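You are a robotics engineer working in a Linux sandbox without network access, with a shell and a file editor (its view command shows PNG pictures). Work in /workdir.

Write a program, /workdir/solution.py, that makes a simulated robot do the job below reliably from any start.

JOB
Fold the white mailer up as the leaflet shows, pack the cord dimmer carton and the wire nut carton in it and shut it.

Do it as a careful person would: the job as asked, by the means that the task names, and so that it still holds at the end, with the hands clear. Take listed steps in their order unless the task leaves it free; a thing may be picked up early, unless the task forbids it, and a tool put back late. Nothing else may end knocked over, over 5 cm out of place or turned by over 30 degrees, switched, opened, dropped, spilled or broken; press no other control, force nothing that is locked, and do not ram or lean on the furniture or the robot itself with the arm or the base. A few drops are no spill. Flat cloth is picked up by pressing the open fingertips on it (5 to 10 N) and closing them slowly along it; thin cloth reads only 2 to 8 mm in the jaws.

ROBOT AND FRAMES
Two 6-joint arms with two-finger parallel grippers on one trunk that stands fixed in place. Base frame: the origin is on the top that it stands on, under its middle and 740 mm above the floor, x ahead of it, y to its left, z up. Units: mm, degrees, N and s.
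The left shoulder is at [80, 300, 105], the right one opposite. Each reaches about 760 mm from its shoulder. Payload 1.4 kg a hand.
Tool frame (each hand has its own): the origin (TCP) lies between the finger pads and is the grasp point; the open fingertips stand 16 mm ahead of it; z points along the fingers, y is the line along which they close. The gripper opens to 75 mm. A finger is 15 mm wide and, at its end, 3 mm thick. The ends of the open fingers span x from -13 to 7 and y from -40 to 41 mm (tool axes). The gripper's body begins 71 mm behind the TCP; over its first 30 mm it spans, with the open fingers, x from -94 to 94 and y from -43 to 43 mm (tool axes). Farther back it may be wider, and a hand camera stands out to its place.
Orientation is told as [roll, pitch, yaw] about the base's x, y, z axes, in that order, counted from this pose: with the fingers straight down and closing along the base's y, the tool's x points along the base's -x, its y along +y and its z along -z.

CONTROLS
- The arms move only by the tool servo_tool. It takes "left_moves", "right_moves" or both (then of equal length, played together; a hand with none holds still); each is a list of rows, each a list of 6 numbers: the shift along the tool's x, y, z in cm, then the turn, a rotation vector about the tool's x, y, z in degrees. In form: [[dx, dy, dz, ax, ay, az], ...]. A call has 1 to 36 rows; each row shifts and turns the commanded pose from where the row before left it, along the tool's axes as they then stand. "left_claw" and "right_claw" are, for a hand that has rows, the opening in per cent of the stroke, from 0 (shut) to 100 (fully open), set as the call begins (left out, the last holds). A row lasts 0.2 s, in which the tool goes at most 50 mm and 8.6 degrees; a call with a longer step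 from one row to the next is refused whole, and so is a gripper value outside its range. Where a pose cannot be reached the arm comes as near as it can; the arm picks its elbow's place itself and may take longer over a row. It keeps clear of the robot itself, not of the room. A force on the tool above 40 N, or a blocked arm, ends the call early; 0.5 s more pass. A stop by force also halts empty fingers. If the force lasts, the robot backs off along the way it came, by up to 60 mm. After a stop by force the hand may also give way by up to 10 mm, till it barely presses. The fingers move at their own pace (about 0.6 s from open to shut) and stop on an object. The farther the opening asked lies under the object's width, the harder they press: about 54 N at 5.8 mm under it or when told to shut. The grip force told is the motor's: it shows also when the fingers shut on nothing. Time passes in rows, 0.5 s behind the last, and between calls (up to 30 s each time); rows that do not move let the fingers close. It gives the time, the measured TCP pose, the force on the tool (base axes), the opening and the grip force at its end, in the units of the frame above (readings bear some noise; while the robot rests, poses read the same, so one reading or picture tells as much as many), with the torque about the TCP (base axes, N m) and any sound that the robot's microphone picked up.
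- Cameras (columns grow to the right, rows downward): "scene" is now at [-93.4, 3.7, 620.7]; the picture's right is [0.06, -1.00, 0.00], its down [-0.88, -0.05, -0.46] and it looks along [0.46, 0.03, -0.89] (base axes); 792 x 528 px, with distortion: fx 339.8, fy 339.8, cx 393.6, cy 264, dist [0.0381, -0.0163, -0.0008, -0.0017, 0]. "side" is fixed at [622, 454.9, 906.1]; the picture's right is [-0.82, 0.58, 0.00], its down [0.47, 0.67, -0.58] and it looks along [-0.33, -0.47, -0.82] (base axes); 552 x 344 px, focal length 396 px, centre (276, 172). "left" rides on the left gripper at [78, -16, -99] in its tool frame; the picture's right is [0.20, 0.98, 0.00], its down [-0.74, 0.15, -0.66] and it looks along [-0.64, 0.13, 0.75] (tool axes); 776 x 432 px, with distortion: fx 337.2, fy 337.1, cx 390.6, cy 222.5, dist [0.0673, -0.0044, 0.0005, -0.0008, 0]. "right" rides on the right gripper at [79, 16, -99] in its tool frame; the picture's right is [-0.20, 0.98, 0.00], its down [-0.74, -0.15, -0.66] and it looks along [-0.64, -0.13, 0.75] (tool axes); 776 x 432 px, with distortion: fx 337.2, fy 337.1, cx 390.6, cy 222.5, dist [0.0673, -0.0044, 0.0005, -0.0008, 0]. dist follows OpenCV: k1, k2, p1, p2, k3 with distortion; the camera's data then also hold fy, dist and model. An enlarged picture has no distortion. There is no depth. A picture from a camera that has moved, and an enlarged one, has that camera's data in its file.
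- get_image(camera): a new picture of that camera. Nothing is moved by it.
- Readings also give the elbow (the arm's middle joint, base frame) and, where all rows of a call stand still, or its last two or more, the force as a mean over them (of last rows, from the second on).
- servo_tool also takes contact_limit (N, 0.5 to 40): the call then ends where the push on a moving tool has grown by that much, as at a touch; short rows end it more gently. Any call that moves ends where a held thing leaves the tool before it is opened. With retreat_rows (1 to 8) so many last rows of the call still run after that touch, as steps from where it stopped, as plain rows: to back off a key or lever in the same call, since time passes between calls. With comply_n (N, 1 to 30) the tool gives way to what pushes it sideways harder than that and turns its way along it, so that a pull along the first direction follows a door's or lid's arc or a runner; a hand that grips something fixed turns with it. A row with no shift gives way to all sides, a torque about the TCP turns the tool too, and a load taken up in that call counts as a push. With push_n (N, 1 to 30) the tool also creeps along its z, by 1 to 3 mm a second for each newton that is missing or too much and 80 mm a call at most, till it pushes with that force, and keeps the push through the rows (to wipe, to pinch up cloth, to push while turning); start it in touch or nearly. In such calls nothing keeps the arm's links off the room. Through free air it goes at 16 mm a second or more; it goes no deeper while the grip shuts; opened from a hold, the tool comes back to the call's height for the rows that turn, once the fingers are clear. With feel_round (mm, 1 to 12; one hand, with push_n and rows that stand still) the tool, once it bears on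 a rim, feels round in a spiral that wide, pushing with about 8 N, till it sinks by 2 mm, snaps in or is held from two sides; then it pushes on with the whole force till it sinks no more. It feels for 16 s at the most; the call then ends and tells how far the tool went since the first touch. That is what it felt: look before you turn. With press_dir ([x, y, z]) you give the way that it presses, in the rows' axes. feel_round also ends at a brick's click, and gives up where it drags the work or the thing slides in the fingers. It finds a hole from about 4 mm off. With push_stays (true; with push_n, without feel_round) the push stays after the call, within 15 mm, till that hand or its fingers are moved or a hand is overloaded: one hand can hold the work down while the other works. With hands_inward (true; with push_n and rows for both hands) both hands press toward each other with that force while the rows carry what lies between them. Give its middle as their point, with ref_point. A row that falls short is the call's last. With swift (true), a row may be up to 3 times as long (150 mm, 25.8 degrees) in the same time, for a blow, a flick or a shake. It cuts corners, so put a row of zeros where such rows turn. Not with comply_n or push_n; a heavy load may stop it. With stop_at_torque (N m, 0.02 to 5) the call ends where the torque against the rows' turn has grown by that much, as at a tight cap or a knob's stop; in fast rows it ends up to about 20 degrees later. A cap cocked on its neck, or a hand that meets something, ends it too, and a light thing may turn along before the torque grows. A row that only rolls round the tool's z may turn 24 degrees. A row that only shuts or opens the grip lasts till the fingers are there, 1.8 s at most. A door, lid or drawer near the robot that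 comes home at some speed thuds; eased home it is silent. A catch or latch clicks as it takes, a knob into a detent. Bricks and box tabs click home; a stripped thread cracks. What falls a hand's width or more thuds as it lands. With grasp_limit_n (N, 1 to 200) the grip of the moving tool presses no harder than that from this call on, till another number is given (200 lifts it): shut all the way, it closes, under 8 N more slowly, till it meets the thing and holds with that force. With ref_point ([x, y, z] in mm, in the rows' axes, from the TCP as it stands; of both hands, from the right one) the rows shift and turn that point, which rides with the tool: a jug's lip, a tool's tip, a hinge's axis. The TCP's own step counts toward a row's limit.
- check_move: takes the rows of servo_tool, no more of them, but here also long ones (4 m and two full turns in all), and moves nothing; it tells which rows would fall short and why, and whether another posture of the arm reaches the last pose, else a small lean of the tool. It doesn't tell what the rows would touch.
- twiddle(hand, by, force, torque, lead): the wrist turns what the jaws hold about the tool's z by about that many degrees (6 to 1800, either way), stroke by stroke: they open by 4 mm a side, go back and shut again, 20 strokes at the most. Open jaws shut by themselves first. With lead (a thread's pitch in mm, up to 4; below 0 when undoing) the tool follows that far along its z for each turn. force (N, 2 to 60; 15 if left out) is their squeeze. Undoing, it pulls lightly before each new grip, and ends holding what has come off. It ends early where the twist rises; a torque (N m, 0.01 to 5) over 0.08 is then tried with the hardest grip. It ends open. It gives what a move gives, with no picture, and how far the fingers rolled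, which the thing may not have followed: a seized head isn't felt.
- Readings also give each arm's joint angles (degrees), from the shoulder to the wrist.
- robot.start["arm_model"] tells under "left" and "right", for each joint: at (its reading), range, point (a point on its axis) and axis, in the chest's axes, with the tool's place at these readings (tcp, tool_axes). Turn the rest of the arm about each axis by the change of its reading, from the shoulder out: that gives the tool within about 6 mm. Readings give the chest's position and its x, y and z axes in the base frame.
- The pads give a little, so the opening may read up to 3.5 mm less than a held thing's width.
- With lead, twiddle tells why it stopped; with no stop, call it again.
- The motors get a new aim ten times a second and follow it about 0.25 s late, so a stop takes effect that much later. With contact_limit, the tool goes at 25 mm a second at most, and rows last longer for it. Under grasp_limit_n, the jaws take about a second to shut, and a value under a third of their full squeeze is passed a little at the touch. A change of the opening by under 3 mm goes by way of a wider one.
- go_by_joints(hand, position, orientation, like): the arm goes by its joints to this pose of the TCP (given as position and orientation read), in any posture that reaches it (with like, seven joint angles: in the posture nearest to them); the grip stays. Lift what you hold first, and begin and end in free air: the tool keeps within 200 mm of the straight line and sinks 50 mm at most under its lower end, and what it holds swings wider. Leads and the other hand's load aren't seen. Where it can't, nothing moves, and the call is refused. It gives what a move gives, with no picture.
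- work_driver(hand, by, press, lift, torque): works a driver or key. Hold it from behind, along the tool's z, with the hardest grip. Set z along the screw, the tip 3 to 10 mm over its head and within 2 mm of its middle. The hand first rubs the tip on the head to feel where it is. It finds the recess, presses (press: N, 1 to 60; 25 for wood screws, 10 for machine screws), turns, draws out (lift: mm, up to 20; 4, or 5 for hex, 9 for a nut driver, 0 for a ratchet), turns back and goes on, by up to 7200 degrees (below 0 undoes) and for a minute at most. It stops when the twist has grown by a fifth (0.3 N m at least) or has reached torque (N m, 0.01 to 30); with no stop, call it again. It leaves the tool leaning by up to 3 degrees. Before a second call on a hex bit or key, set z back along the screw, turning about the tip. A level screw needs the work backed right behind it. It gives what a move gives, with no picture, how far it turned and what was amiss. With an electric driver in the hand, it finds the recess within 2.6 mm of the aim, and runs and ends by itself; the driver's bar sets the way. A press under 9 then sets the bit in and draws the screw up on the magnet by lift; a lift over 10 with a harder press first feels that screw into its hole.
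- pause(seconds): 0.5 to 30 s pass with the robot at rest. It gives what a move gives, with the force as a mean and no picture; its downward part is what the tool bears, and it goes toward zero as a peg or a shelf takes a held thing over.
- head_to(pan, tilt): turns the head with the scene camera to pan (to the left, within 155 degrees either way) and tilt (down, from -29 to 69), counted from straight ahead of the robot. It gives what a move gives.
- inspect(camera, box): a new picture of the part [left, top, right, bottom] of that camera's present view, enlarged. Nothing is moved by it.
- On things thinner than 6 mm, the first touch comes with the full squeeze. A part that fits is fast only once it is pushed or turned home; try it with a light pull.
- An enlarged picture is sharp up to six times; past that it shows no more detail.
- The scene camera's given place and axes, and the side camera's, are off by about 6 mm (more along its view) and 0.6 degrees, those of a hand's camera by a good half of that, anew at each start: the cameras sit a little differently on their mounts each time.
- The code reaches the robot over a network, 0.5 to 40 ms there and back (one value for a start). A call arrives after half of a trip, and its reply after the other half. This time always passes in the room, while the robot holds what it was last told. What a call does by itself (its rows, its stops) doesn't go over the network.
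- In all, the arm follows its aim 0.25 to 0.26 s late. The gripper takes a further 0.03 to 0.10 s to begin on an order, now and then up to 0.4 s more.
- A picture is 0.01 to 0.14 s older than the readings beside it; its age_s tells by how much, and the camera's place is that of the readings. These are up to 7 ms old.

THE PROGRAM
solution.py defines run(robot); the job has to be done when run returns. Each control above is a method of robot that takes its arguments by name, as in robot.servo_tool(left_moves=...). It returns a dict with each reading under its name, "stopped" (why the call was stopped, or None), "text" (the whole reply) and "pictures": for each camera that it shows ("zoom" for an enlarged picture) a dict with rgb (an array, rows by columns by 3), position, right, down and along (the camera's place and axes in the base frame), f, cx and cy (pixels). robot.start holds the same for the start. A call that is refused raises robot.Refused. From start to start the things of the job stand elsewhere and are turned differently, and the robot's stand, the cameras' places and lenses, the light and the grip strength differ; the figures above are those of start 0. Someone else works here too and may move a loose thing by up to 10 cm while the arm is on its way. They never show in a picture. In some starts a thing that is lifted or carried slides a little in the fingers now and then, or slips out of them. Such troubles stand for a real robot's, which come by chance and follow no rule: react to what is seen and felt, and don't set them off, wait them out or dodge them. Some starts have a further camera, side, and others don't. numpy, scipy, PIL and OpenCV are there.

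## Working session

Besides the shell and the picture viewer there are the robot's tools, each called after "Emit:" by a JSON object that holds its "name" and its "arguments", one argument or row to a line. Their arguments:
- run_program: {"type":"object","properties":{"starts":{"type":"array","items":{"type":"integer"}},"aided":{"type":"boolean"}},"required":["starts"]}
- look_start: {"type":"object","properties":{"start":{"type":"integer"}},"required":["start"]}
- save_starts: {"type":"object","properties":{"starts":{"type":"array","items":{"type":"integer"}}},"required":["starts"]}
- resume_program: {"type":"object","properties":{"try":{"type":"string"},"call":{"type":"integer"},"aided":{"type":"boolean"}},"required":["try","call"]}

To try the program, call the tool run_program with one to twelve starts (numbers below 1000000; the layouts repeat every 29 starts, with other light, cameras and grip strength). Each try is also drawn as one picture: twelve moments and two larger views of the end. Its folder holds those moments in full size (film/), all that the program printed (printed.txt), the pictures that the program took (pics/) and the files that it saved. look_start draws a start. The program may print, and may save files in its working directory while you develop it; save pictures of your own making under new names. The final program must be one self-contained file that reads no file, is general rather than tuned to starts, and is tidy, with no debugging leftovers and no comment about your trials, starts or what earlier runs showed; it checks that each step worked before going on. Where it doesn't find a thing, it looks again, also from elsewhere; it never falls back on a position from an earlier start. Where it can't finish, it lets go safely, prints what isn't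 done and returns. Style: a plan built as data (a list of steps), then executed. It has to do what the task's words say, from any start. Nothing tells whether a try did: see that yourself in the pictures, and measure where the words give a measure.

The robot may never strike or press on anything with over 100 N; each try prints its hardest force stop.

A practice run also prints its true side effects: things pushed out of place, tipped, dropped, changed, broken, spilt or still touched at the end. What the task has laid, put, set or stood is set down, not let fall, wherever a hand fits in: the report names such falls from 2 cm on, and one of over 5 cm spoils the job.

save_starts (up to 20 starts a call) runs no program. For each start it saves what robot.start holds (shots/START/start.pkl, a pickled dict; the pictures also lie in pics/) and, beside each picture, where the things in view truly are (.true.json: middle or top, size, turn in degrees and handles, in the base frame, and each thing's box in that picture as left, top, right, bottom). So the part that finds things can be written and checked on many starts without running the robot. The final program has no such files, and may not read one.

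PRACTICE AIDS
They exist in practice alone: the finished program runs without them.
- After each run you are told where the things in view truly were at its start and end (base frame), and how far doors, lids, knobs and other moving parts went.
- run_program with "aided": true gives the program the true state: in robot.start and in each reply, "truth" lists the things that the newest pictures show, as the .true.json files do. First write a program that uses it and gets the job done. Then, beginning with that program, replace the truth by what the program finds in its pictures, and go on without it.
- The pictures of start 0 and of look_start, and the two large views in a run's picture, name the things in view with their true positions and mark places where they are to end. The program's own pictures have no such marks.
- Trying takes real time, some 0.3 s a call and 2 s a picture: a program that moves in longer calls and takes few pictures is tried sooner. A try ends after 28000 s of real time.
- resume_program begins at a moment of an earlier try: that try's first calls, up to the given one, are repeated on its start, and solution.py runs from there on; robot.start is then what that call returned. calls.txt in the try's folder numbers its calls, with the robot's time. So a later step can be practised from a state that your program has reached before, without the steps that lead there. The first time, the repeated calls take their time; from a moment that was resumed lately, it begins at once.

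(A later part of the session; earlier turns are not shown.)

```bash
cd /workdir && cat mk.sh && wc -l src/*.py && cat dev/sum.sh && cat runs/090_start232/log.txt | tail -80
```

```text
#!/bin/bash
cd /workdir; cat "$@" > solution.py; python3 -m py_compile solution.py
  240 src/a_geom.py
  175 src/b_rig.py
   52 src/c_card.py
  250 src/d_see.py
   82 src/e_cal.py
  173 src/f_job.py
  244 src/g_ready.py
  305 src/h_fold.py
  172 src/i_shut.py
   62 src/j_plan.py
 1755 total
#!/bin/bash
# dev/sum.sh RUN : short summary of each start
for d in /workdir/runs/$1_start*; do echo "== $(basename $d) $(grep -c STEP $d/log.txt) steps"; grep -E "SAY|EXC|MOVED|stopped in|out of reach|thud" $d/log.txt | cut -c1-170 | head -${2:-12}; done
  LOOK cpu1.3 box(283.7 -4.5 179.9) err(0.5 0.1 0.3) 
STEP 19 crease the wings of the lid t=616.7
 620.6 job.reach({h: backed(T, 45) for h, T i l [ -65 -143  148] lag[1 0 1] F2 w35.8 r [-64 145 148] lag[2 2 2] F1 w35.7 M(284 -4 2 -180 t0) lein=88 rifrea=89 leto=92 lefrea=89 leou=90 riin=86 rito=93 riou=90 fr=88 lebaea=89 ribaea=89 ba=85
 622.4 job.go_both(first)                     l [ -63 -105  125] lag[1 0 3] F1 w35.8 r [-62 106 124] lag[2 1 2] F1 w35.7 M(284 -4 2 -180 t0) 
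 623.8 job.play({h: [T] * 3 for h, T in first l [ -63 -105  123] lag[0 0 1] F1 w2.1 r [-62 106 124] lag[2 1 2] F2 w2.0 M(283 -3 2 -181 t0) 
 625.9 job.play({h: [wing(h, a) for a in np.l l [-45 -97 125] lag[-1  0  1] F1 w2.1 r [-42  98 125] lag[2 1 1] F1 w2.0 M(285 -3 2 -181 t0) lewi=46 riwi=43
 628.2 job.play({hand: [wing(hand, a) for a i l [-38 -69 127] lag[-1  0  2] F1 w2.1 M(284 -3 2 -181 t0) lewi=108
 634.8 job.wait(6)                            M(284 -3 2 -181 t0) 
 637.1 job.play({hand: [wing(hand, a) for a i l [-45 -97 125] lag[-1  0  1] F1 w2.0 M(284 -2 2 -181 t0) lewi=47
 639.4 job.play({hand: [wing(hand, a) for a i r [-37  69 127] lag[0 0 3] F1 w2.0 M(285 -2 2 -181 t0) riwi=105
 645.9 job.wait(6)                            M(285 -2 2 -181 t0) 
 648.3 job.play({hand: [wing(hand, a) for a i r [-42  98 126] lag[2 1 2] F3 w2.0 M(285 -3 2 -181 t0) riwi=44
 649.2 job.go_both({h: wing(h, 52) for h in S l [-42 -94 126] lag[-1  0  1] F2 w2.0 r [-40  96 126] lag[2 2 2] F3 w2.0 M(285 -3 2 -181 t0) lewi=53 riwi=50
 650.3 job.play({h: [wing(h, 52)] * 2 for h i l [-43 -94 126] lag[-1  0  2] F1 w30.0 r [-40  96 126] lag[2 2 2] F1 w30.0 M(285 -3 2 -181 t0) 
 651.3 job.go_both({h: backed(wing(h, 52), 50 l [ -12 -120  153] lag[ 0  0 -1] F1 w30.0 r [ -9 121 155] lag[2 1 1] F1 w30.0 M(285 -3 2 -181 t0) 
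 653.4 job.park()                             l [  14 -304  150] lag[0 0 0] F1 w30.0 r [ 14 296 151] lag[1 1 1] F2 w30.0 M(285 -3 2 -181 t0) 
  LOOK cpu2.2 box(284.8 -3.4 178.5) err(0.4 0.0 -0.1) 
STEP 20 fold the left wing square t=653.4
 658.6 job.reach({other: at(111, 95), hand: a l [ -63 -135  123] lag[0 0 1] F1 w75.0 r [  1 112  97] lag[2 2 1] F1 w0.0 M(285 -3 2 -181 t0) lein=88 rifrea=89 leto=92 lefrea=89 leou=90 riin=86 rito=93 riou=90 fr=88 lebaea=89 ribaea=89 lewi=53 riwi=50 ba=85
 660.8 job.steer({other: line(job.goal(other) r [ 2 85 74] lag[3 3 2] F2 w0.0 M(286 -2 2 -181 t0) riwi=66
 661.5 job.steer({other: line(job.goal(other) r [-1 83 73] lag[2 2 1] F1 w0.0 M(287 -1 2 -180 t0) 
 662.6 job.go(other, raised(job.goal(other),  r [-1 88 64] lag[  1 -29  26] F21 w0.0 M(287 -1 2 -180 t1) 
 665.0 job.go(hand, astride(50), mm=10)       l [-61 -51 122] lag[ 1 -1  0] F2 w75.0 M(287 -1 3 -180 t1) lewi=129
 666.5 job.grip(hand, 0)                      l [-61 -50 123] lag[2 0 1] F2 w5.9 M(287 -1 2 -180 t1) lewi=172
 668.9 job.go(hand, astride(135), width=min(j l [ -63 -134  122] lag[0 1 0] F1 w23.0 M(287 -1 2 -180 t0) lewi=91
 670.2 job.go(other, at(84, 66), at(111, 95)) r [  0 111  97] lag[1 1 1] F1 w0.0 M(287 -1 2 -180 t0) riwi=60
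 673.1 job.park()                             l [  23 -302  151] lag[0 1 1] F1 w23.0 r [  7 298 151] lag[1 1 1] F1 w0.0 M(287 -1 2 -180 t0) 
  LOOK cpu1.5 box(286.7 -1.4 179.7) err(0.6 -0.1 0.2) riwi=57/60
STEP 21 fold the right wing square t=673.1
 677.5 job.reach({other: at(111, 95), hand: a l [  -1 -111   95] lag[-1 -2  0] F1 w0.0 r [-63 137 123] lag[2 2 1] F1 w74.9 M(287 -1 2 -180 t0) lein=88 rifrea=89 leto=92 lefrea=89 leou=90 riin=86 rito=93 riou=90 fr=88 lebaea=89 ribaea=89 lewi=91 riwi=60 ba=84
 679.6 job.steer({other: line(job.goal(other) l [ -1 -82  73] lag[0 1 1] F1 w0.0 M(287 -1 2 -180 t0) 
 680.7 job.go(other, raised(job.goal(other),  l [ -1 -85  64] lag[ 2 31 27] F21 w0.0 M(287 -1 2 -180 t0) 
 683.1 job.go(hand, astride(50), mm=10)       r [-63  52 122] lag[3 2 0] F1 w74.9 M(287 -1 2 -180 t0) lein=86 leto=94 riwi=127
 684.6 job.grip(hand, 0)                      r [-61  51 123] lag[4 1 2] F3 w5.5 M(287 -1 2 -180 t0) riwi=172
 686.9 job.go(hand, astride(135), width=min(j r [-64 136 123] lag[2 1 1] F3 w22.5 M(287 -1 2 -180 t0) riwi=91
 688.3 job.go(other, at(84, 66), at(111, 95)) l [  -1 -110   95] lag[ 0  0 -1] F1 w0.0 M(287 -1 2 -180 t0) 
 691.2 job.park()                             l [  16 -301  150] lag[-2  1  0] F1 w0.0 r [ 17 300 151] lag[2 1 1] F1 w22.5 M(287 -1 2 -180 t0) 
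  LOOK cpu1.8 box(286.5 -1.4 179.6) err(0.7 -0.1 0.1) lein=88/85 leto=91/94
STEP 22 fold the flap t=691.2
 695.9 job.reach({other: at(111, 95), hand: a l [-74 -92 219] lag[ 1 -1  0] F1 w44.2 r [  2 112  97] lag[3 2 1] F1 w0.0 M(287 -1 2 -180 t0) lein=85 rifrea=89 leto=94 lefrea=89 leou=90 riin=86 rito=93 riou=90 fr=88 lebaea=89 ribaea=89 lewi=91 riwi=91 ba=85
 697.6 job.steer({other: line(job.goal(other) r [ 2 84 75] lag[3 1 3] F1 w0.0 M(287 -1 2 -180 t0) 
 698.3 job.steer({other: line(job.goal(other) r [ 0 83 73] lag[4 1 2] F1 w0.0 M(287 -1 2 -180 t0) 
 699.5 job.go(other, raised(job.goal(other),  r [ 0 86 64] lag[  2 -30  26] F22 w0.0 M(287 -1 2 -180 t0) 
 700.4 job.go('left', first)                  l [-71 -48 195] lag[1 0 1] F2 w44.2 M(287 -1 2 -180 t0) 
 702.1 pinch(job, 'left', 'flap')             l [-72 -48 195] lag[0 0 1] F1 w2.1 M(287 -1 2 -180 t0) 
 707.5 job.go('left', *[at(*knot) for knot in l [-31 -48 187] lag[-1  0  1] F2 w2.1 M(287 -1 2 -180 t0) li=6 fl=44
 708.6 release(job, 'left', 30, 50)           l [-31 -48 186] lag[-1  0  1] F0 w30.1 M(287 -1 2 -180 t0) li=3 fl=40
 709.5 release(job, 'left', 30, 50)           l [-14 -91 203] lag[-2  0  0] F2 w30.1 M(287 -1 2 -180 t0) 
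 711.0 job.go(other, at(84, 66), at(111, 95)) r [  1 112  97] lag[1 3 1] F2 w0.0 M(287 -1 2 -180 t0) 
 713.9 job.park()                             l [  18 -301  151] lag[0 0 1] F1 w30.1 r [ 16 300 151] lag[1 1 1] F1 w0.0 M(287 -1 2 -180 t0) 
  LOOK cpu2.4 box(286.3 -1.7 179.7) err(1.0 0.3 0.2) li=0/3
STEP 23 shut the lid t=713.9
 719.4 job.reach({other: at(111, 95), hand: a l [ -69 -136  221] lag[ 1 -1  0] F1 w50.1 r [  1 112  97] lag[2 2 1] F2 w0.0 M(287 -1 2 -180 t0) lein=86 rifrea=89 leto=93 lefrea=89 leou=90 riin=84 rito=95 riou=90 fr=88 lebaea=89 ribaea=89 lewi=91 riwi=91 ba=85 li=3 fl=40
 721.4 job.steer({other: line(job.goal(other) r [ 1 84 74] lag[2 1 3] F1 w0.0 M(287 -1 2 -180 t0) 
 722.1 job.steer({other: line(job.goal(other) r [ 1 83 73] lag[3 2 1] F1 w0.0 M(287 -1 2 -180 t0) 
 722.8 job.steer({other: line(job.goal(other) r [-1 82 73] lag[3 1 1] F1 w0.0 M(287 -1 2 -180 t0) 
 724.0 job.go(other, raised(job.goal(other),  r [-1 86 64] lag[  2 -30  26] F21 w0.0 M(287 -1 2 -180 t1) 
 725.5 job.go('left', behind, touch)          l [-61 -36 211] lag[-2 -1  2] F1 w50.1 M(287 -1 2 -180 t0) 
 726.6 if job.steer({'left': [T for A, B in z l [-47 -36 206] lag[-3 -1  3] F1 w50.0 M(287 -1 2 -180 t0) li=7 fl=44
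 727.9 if job.steer({'left': [T for A, B in z l [-30 -36 196] lag[-3 -2  3] F1 w50.0 M(287 -1 2 -180 t0) ba=88 li=11 fl=54
 729.0 if job.steer({'left': [T for A, B in z l [-19 -35 186] lag[-5 -1  4] F2 w50.0 M(287 -1 2 -180 t0) ba=91 li=13 fl=57
 730.1 if job.steer({'left': [T for A, B in z l [ -8 -35 171] lag[-4 -1  4] F4 w50.0 M(287 -1 2 -180 t0) li=19 fl=70
 731.2 if job.steer({'left': [T for A, B in z l [  4 -35 156] lag[-1 -1  2] F5 w50.1 M(287 -1 2 -180 t0) li=28 fl=77
 732.4 if job.steer({'left': [T for A, B in z l [  9 -36 141] lag[ 3 -2  2] F5 w50.3 M(287 -1 2 -180 t0) li=34 fl=84
 733.5 if job.steer({'left': [T for A, B in z l [ 12 -36 122] lag[ 5 -3  1] F5 w50.3 M(287 -1 2 -180 t0) li=42 fl=99
 734.4 if job.steer({'left': [T for A, B in z l [ 12 -36 113] lag[ 6 -4  1] F3 w50.3 M(287 -1 2 -180 t0) fl=107
 735.2 if job.steer({'left': [T for A, B in z l [ 12 -36 112] lag[ 6 -5  0] F3 w50.3 M(287 -1 2 -180 t0) 
 736.9 job.go('left', *[lead @ on_flap(lid, f l [ 12 -34  84] lag[-5 -3  5] F5 w50.1 M(287 -1 2 -180 t0) li=54 fl=124
 738.1 job.go('left', on_lid(72, 12, 50), on_ l [ 18 -35  77] lag[-9  0  4] F5 w50.5 M(287 -1 2 -180 t0) li=70 fl=116
 739.2 job.go('left', on_lid(90, -5), width=6 l [ 27 -35  69] lag[-8  0  1] F3 w62.6 M(287 -1 2 -180 t0) li=88 fl=91
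 739.9 job.go('left', job.arm['left'].loaded( l [ 27 -34  66] lag[-10  -6   5] F11 w62.6 M(287 -1 2 -180 t0) li=91 fl=88
 750.4 job.wait(10)                           M(286 -1 2 -180 t0) 
 752.5 job.go('left', on_lid(90, -5), raised( l [ 33 -37  92] lag[-2 -2 -1] F2 w62.4 M(286 -1 2 -180 t0) 
 753.9 job.go('left', raised(on_lid(90, 10),  l [ 34 -36 120] lag[-1 -1  0] F1 w62.4 M(286 -1 2 -180 t0) 
 755.2 job.go(other, at(84, 66), at(111, 95)) r [  1 111  97] lag[2 2 1] F1 w0.0 M(286 -1 2 -180 t0) 
 758.0 job.park()                             l [  18 -302  150] lag[0 0 0] F1 w62.4 r [ 16 298 152] lag[1 0 2] F1 w0.0 M(286 -1 2 -180 t0) 
  LOOK cpu2.4 box(286.1 -1.9 179.7) err(0.1 0.5 0.2) riin=87/84 fl=85/88
STEP 24 press the lid home t=758.0
  LOOK cpu1.6 box(285.9 -2.0 179.7) err(0.3 0.6 0.2) riin=87/84 fl=84/88
  SAY The mailer is folded, packed and shut.
```

```bash
cd /workdir; ls runs/090_start232 runs/090_start232/pics | head -120
```

```text
runs/090_start232:
calls.txt
film
film.png
log.txt
pics
printed.txt
solution.py
views

runs/090_start232/pics:
000_left.json
000_left.png
000_right.json
000_right.png
000_scene.json
000_scene.png
000_side.json
000_side.png
002_scene.json
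002_scene.png
006_scene.json
006_scene.png
007_zoom.json
007_zoom.png
010_left.json
010_left.png
012_left.json
012_left.png
015_left.json
015_left.png
017_left.json
017_left.png
020_left.json
020_left.png
022_left.json
022_left.png
024_left.json
024_left.png
027_zoom.json
027_zoom.png
030_right.json
030_right.png
032_right.json
032_right.png
034_right.json
034_right.png
037_right.json
037_right.png
039_right.json
039_right.png
042_right.json
042_right.png
044_right.json
044_right.png
047_zoom.json
047_zoom.png
048_scene.json
048_scene.png
050_scene.json
050_scene.png
051_scene.json
051_scene.png
052_scene.json
052_scene.png
053_zoom.json
053_zoom.png
055_zoom.json
055_zoom.png
067_zoom.json
067_zoom.png
070_zoom.json
070_zoom.png
082_zoom.json
082_zoom.png
083_zoom.json
083_zoom.png
086_left.json
086_left.png
088_left.json
088_left.png
090_left.json
090_left.png
093_left.json
093_left.png
095_left.json
095_left.png
098_left.json
098_left.png
100_left.json
100_left.png
102_zoom.json
102_zoom.png
105_right.json
105_right.png
107_right.json
107_right.png
109_right.json
109_right.png
111_right.json
111_right.png
114_right.json
114_right.png
116_right.json
116_right.png
118_right.json
118_right.png
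120_right.json
120_right.png
123_zoom.json
123_zoom.png
125_zoom.json
125_zoom.png
137_zoom.json
137_zoom.png
139_zoom.json
139_zoom.png
168_zoom.json
168_zoom.png
170_zoom.json
```

```bash
cd /workdir && grep -n "STEP" runs/090_start232/log.txt; awk '/STEP 17/,/STEP 19/' runs/090_start232/log.txt | cut -c1-220
```

```text
1:STEP 0 find the flat mailer t=0.0
5:STEP 1 check the arms against the cameras t=5.4
27:STEP 2 survey the table t=61.5
29:STEP 3 make room by the cord dimmer carton t=65.1
31:STEP 4 make room by the wire nut carton t=65.1
33:STEP 5 draw the blank between the hands t=65.1
57:STEP 6 check the arms at the place of work t=95.8
80:STEP 7 break the crease of the front wall t=158.7
92:STEP 8 raise the front wall and the back wall t=185.9
118:STEP 9 turn the box round t=248.7
135:STEP 10 stand the front wall upright t=278.4
147:STEP 11 fold the left back ear in t=307.2
159:STEP 12 fold the left front ear in t=338.4
173:STEP 13 fold the right back ear in t=368.9
185:STEP 14 fold the right front ear in t=400.8
199:STEP 15 roll the left side wall in t=431.5
226:STEP 16 roll the right side wall in t=474.2
258:STEP 17 pack the cord dimmer carton t=524.3
275:STEP 18 pack the wire nut carton t=549.8
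324:STEP 19 crease the wings of the lid t=616.7
340:STEP 20 fold the left wing square t=653.4
351:STEP 21 fold the right wing square t=673.1
361:STEP 22 fold the flap t=691.2
374:STEP 23 shut the lid t=713.9
400:STEP 24 press the lid home t=758.0
STEP 17 pack the cord dimmer carton t=524.3
 528.6 job.grip(hand, 75)                     l [  13 -303  150] lag[1 1 0] F1 w75.0 M(286 -3 2 -179 t0) lein=88 rifrea=89 leto=92 lefrea=89 leou=90 riin=86 rito=93 riou=90 fr=88 lebaea=89 ribaea=89 ba=85
 530.3 job.reach({hand: raised(place @ grip,  l [  88 -368   60] lag[1 0 0] F0 w75.0 M(286 -3 2 -179 t0) 
  SPOT left cord (array([197., 360.,   0.]), -64) (array([198., 359.,   9.]), -64.0)
 531.6 job.go(hand, raised(place @ grip, 35), l [  86 -364   28] lag[1 0 1] F1 w75.0 M(286 -3 2 -179 t0) 
 533.0 self.go(hand, T, strict=True, contact_ l [  86 -364    6] lag[1 0 1] F1 w75.0 M(286 -3 2 -179 t0) 
 535.5 job.grip(hand, 0, 22)                  l [  86 -364    6] lag[1 0 1] F1 w48.9 M(286 -3 2 -179 t0) 
   MOVED cord dimmer carton [193.0, 358.0, 9.0] [267.0, 245.0, 33.0] -89.0 0
 537.1 job.play({hand: way}, strict=True)     l [  14 -249   30] lag[2 1 0] F1 w48.9 M(286 -3 2 -179 t0) 
   MOVED cord dimmer carton [267.0, 245.0, 33.0] [282.0, -4.0, 54.0] -89.0 0
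 541.3 job.go(hand, beside, over, raised(insi l [ 3  0 50] lag[1 0 0] F1 w48.9 M(286 -3 2 -179 t0) 
   MOVED cord dimmer carton [282.0, -4.0, 54.0] [283.0, -4.0, 12.0] -89.0 0
 543.5 self.go(hand, T, strict=True, contact_ l [2 0 7] lag[0 0 0] F5 w48.9 M(286 -3 2 -179 t0) 
 544.8 job.grip(hand, job.width(hand) + 6)    l [3 0 7] lag[1 0 0] F1 w54.9 M(284 -4 2 -180 t0) 
 548.0 job.go(hand, raised(inside, 45 - heigh l [  13 -249   87] lag[1 1 0] F1 w54.9 M(284 -4 2 -180 t0) 
 549.8 job.park()                             l [  13 -303  149] lag[ 2  1 -1] F1 w54.9 M(284 -4 2 -180 t0) 
  LOOK cpu1.4 box(283.7 -4.6 179.9) err(0.5 0.2 0.3) 
STEP 18 pack the wire nut carton t=549.8
 552.8 job.grip(hand, 75)                     r [ 12 295 150] lag[-1  0  0] F0 w74.9 M(284 -4 2 -180 t0) lein=88 rifrea=89 leto=92 lefrea=89 leou=90 riin=86 rito=93 riou=90 fr=88 lebaea=89 ribaea=89 ba=85
 554.5 job.reach({hand: raised(place @ grip,  r [-17 330  60] lag[-1  1  0] F1 w74.9 M(284 -4 2 -180 t0) 
  SPOT right wire (array([ 299., -335.,    0.]), -131) (array([ 298., -335.,    9.]), -130.0)
 555.8 job.go(hand, raised(place @ grip, 35), r [-17 331  28] lag[-1  0  1] F1 w74.9 M(284 -4 2 -180 t0) 
 557.1 self.go(hand, T, strict=True, contact_ r [-16 331   5] lag[0 1 0] F0 w74.9 M(284 -4 2 -180 t0) 
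 559.7 job.grip(hand, 0, 22)                  r [-16 331   5] lag[0 0 0] F0 w47.0 M(284 -4 2 -180 t0) 
   MOVED wire nut carton [299.0, -334.0, 9.0] [283.0, -274.0, 9.0] -101.0 0
   TEXT stopped in row 7 (right hand): the held thing left the tool; the commanded pose is now the measured one
 562.5 job.play({hand: way}, strict=True)     r [ 12 250  29] lag[0 0 0] F1 w21.3 M(284 -4 2 -180 t0) 
 563.4 self.go(hand, T, width=max(self.width( r [ 12 250  29] lag[0 0 0] F1 w29.4 M(284 -4 2 -180 t0) 
 565.0 self.go(hand, next((way for way in way r [ 12 250  98] lag[ 0  0 -1] F1 w29.4 M(284 -4 2 -180 t0) 
 566.8 self.park()                            r [ 13 295 150] lag[0 0 0] F0 w29.4 M(284 -4 2 -180 t0) 
  SAY pack the wire nut carton: stopped in row 7 (right hand): the held thing left the tool; the commanded pose is now the measured one; trying again
  LOOK cpu1.3 box(283.8 -4.6 179.9) err(0.5 0.2 0.3) 
  SPOT scene wire (array([ 282., -274.,    0.]), -103) (array([ 281., -274.,    9.]), -101.0)
 570.0 job.grip(hand, 75)                     r [ 14 295 150] lag[1 0 0] F0 w75.0 M(284 -4 2 -180 t0) 
 571.7 job.reach({hand: raised(place @ grip,  r [  1 270  60] lag[0 0 0] F2 w75.0 M(284 -4 2 -180 t0) 
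  SPOT right wire (array([ 282., -275.,    0.]), -101) (array([ 281., -274.,    9.]), -101.0)
 573.0 job.go(hand, raised(place @ grip, 35), r [  2 270  28] lag[0 0 1] F1 w75.0 M(284 -4 2 -180 t0) 
 574.4 self.go(hand, T, strict=True, contact_ r [  1 271   6] lag[0 0 1] F1 w75.0 M(284 -4 2 -180 t0) 
 576.9 job.grip(hand, 0, 22)                  r [  1 270   5] lag[0 0 0] F1 w46.8 M(284 -4 2 -180 t0) 
   MOVED wire nut carton [282.0, -274.0, 9.0] [272.0, -254.0, 34.0] -90.0 0
 578.1 job.play({hand: way}, strict=True)     r [ 11 250  30] lag[-1  0  0] F0 w46.8 M(284 -4 2 -180 t0) 
   MOVED wire nut carton [272.0, -254.0, 34.0] [271.0, -192.0, 9.0] -90.0 0
   TEXT heard: thud | stopped in row 10 (right hand): the held thing left the tool; the commanded pose is now the measured one
 581.7 job.go(hand, beside, over, raised(insi r [10 72 88] lag[0 0 0] F1 w23.7 M(284 -4 2 -180 t0) 
 582.8 self.go(hand, T, width=max(self.width( r [11 73 88] lag[0 1 0] F0 w31.6 M(284 -4 2 -180 t0) 
 584.4 self.go(hand, next((way for way in way r [ 11  73 148] lag[1 1 0] F2 w31.6 M(284 -4 2 -180 t0) 
 586.4 self.park()                            r [ 13 297 151] lag[0 1 1] F1 w31.6 M(284 -4 2 -180 t0) 
  SAY pack the wire nut carton: stopped in row 10 (right hand): the held thing left the tool; the commanded pose is now the measured one; trying again
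  LOOK cpu1.6 box(283.7 -4.6 179.9) err(0.5 0.2 0.3) 
  SPOT scene wire (array([ 270., -194.,    0.]), -90) (array([ 270., -192.,    9.]), -90.0)
 589.6 job.grip(hand, 75)                     r [ 13 297 151] lag[0 1 1] F1 w75.0 M(284 -4 2 -180 t0) 
 594.5 job.reach({hand: raised(place @ grip,  r [ 13 191  60] lag[0 2 0] F1 w75.0 M(284 -4 2 -180 t0) 
  SPOT right wire (array([ 270., -194.,    0.]), -92) (array([ 270., -192.,    9.]), -90.0)
 595.6 job.go(hand, raised(place @ grip, 35), r [ 14 190  28] lag[1 1 1] F0 w75.0 M(284 -4 2 -180 t0) 
 597.0 self.go(hand, T, strict=True, contact_ r [ 14 191   5] lag[0 2 0] F0 w75.0 M(284 -4 2 -180 t0) 
 599.5 job.grip(hand, 0, 22)                  r [ 14 190   5] lag[0 1 0] F1 w46.8 M(284 -4 2 -180 t0) 
   MOVED wire nut carton [269.0, -192.0, 9.0] [271.0, -257.0, 35.0] 90.0 0
 605.0 job.play({hand: way}, strict=True)     r [ 13 251  31] lag[1 1 1] F1 w46.8 M(284 -4 2 -180 t0) 
   MOVED wire nut carton [271.0, -257.0, 35.0] [279.0, -7.0, 57.0] 90.0 0
 609.1 job.go(hand, beside, over, raised(insi r [ 4  1 52] lag[2 1 2] F1 w46.8 M(284 -4 2 -180 t0) 
   MOVED wire nut carton [279.0, -7.0, 57.0] [279.0, -7.0, 32.0] 90.0 0
 610.6 self.go(hand, T, strict=True, contact_ r [ 3  1 27] lag[1 1 2] F1 w46.8 M(284 -4 2 -180 t0) 
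 611.9 job.grip(hand, job.width(hand) + 6)    r [ 4  3 26] lag[2 3 1] F1 w52.6 M(284 -4 2 -180 t0) 
 614.9 job.go(hand, raised(inside, 45 - heigh r [ 11 251  88] lag[-1  1  1] F0 w52.6 M(284 -4 2 -180 t0) 
 616.7 job.park()                             r [ 14 297 150] lag[1 1 0] F1 w52.6 M(284 -4 2 -180 t0) 
  LOOK cpu1.3 box(283.7 -4.5 179.9) err(0.5 0.1 0.3) 
STEP 19 crease the wings of the lid t=616.7
```

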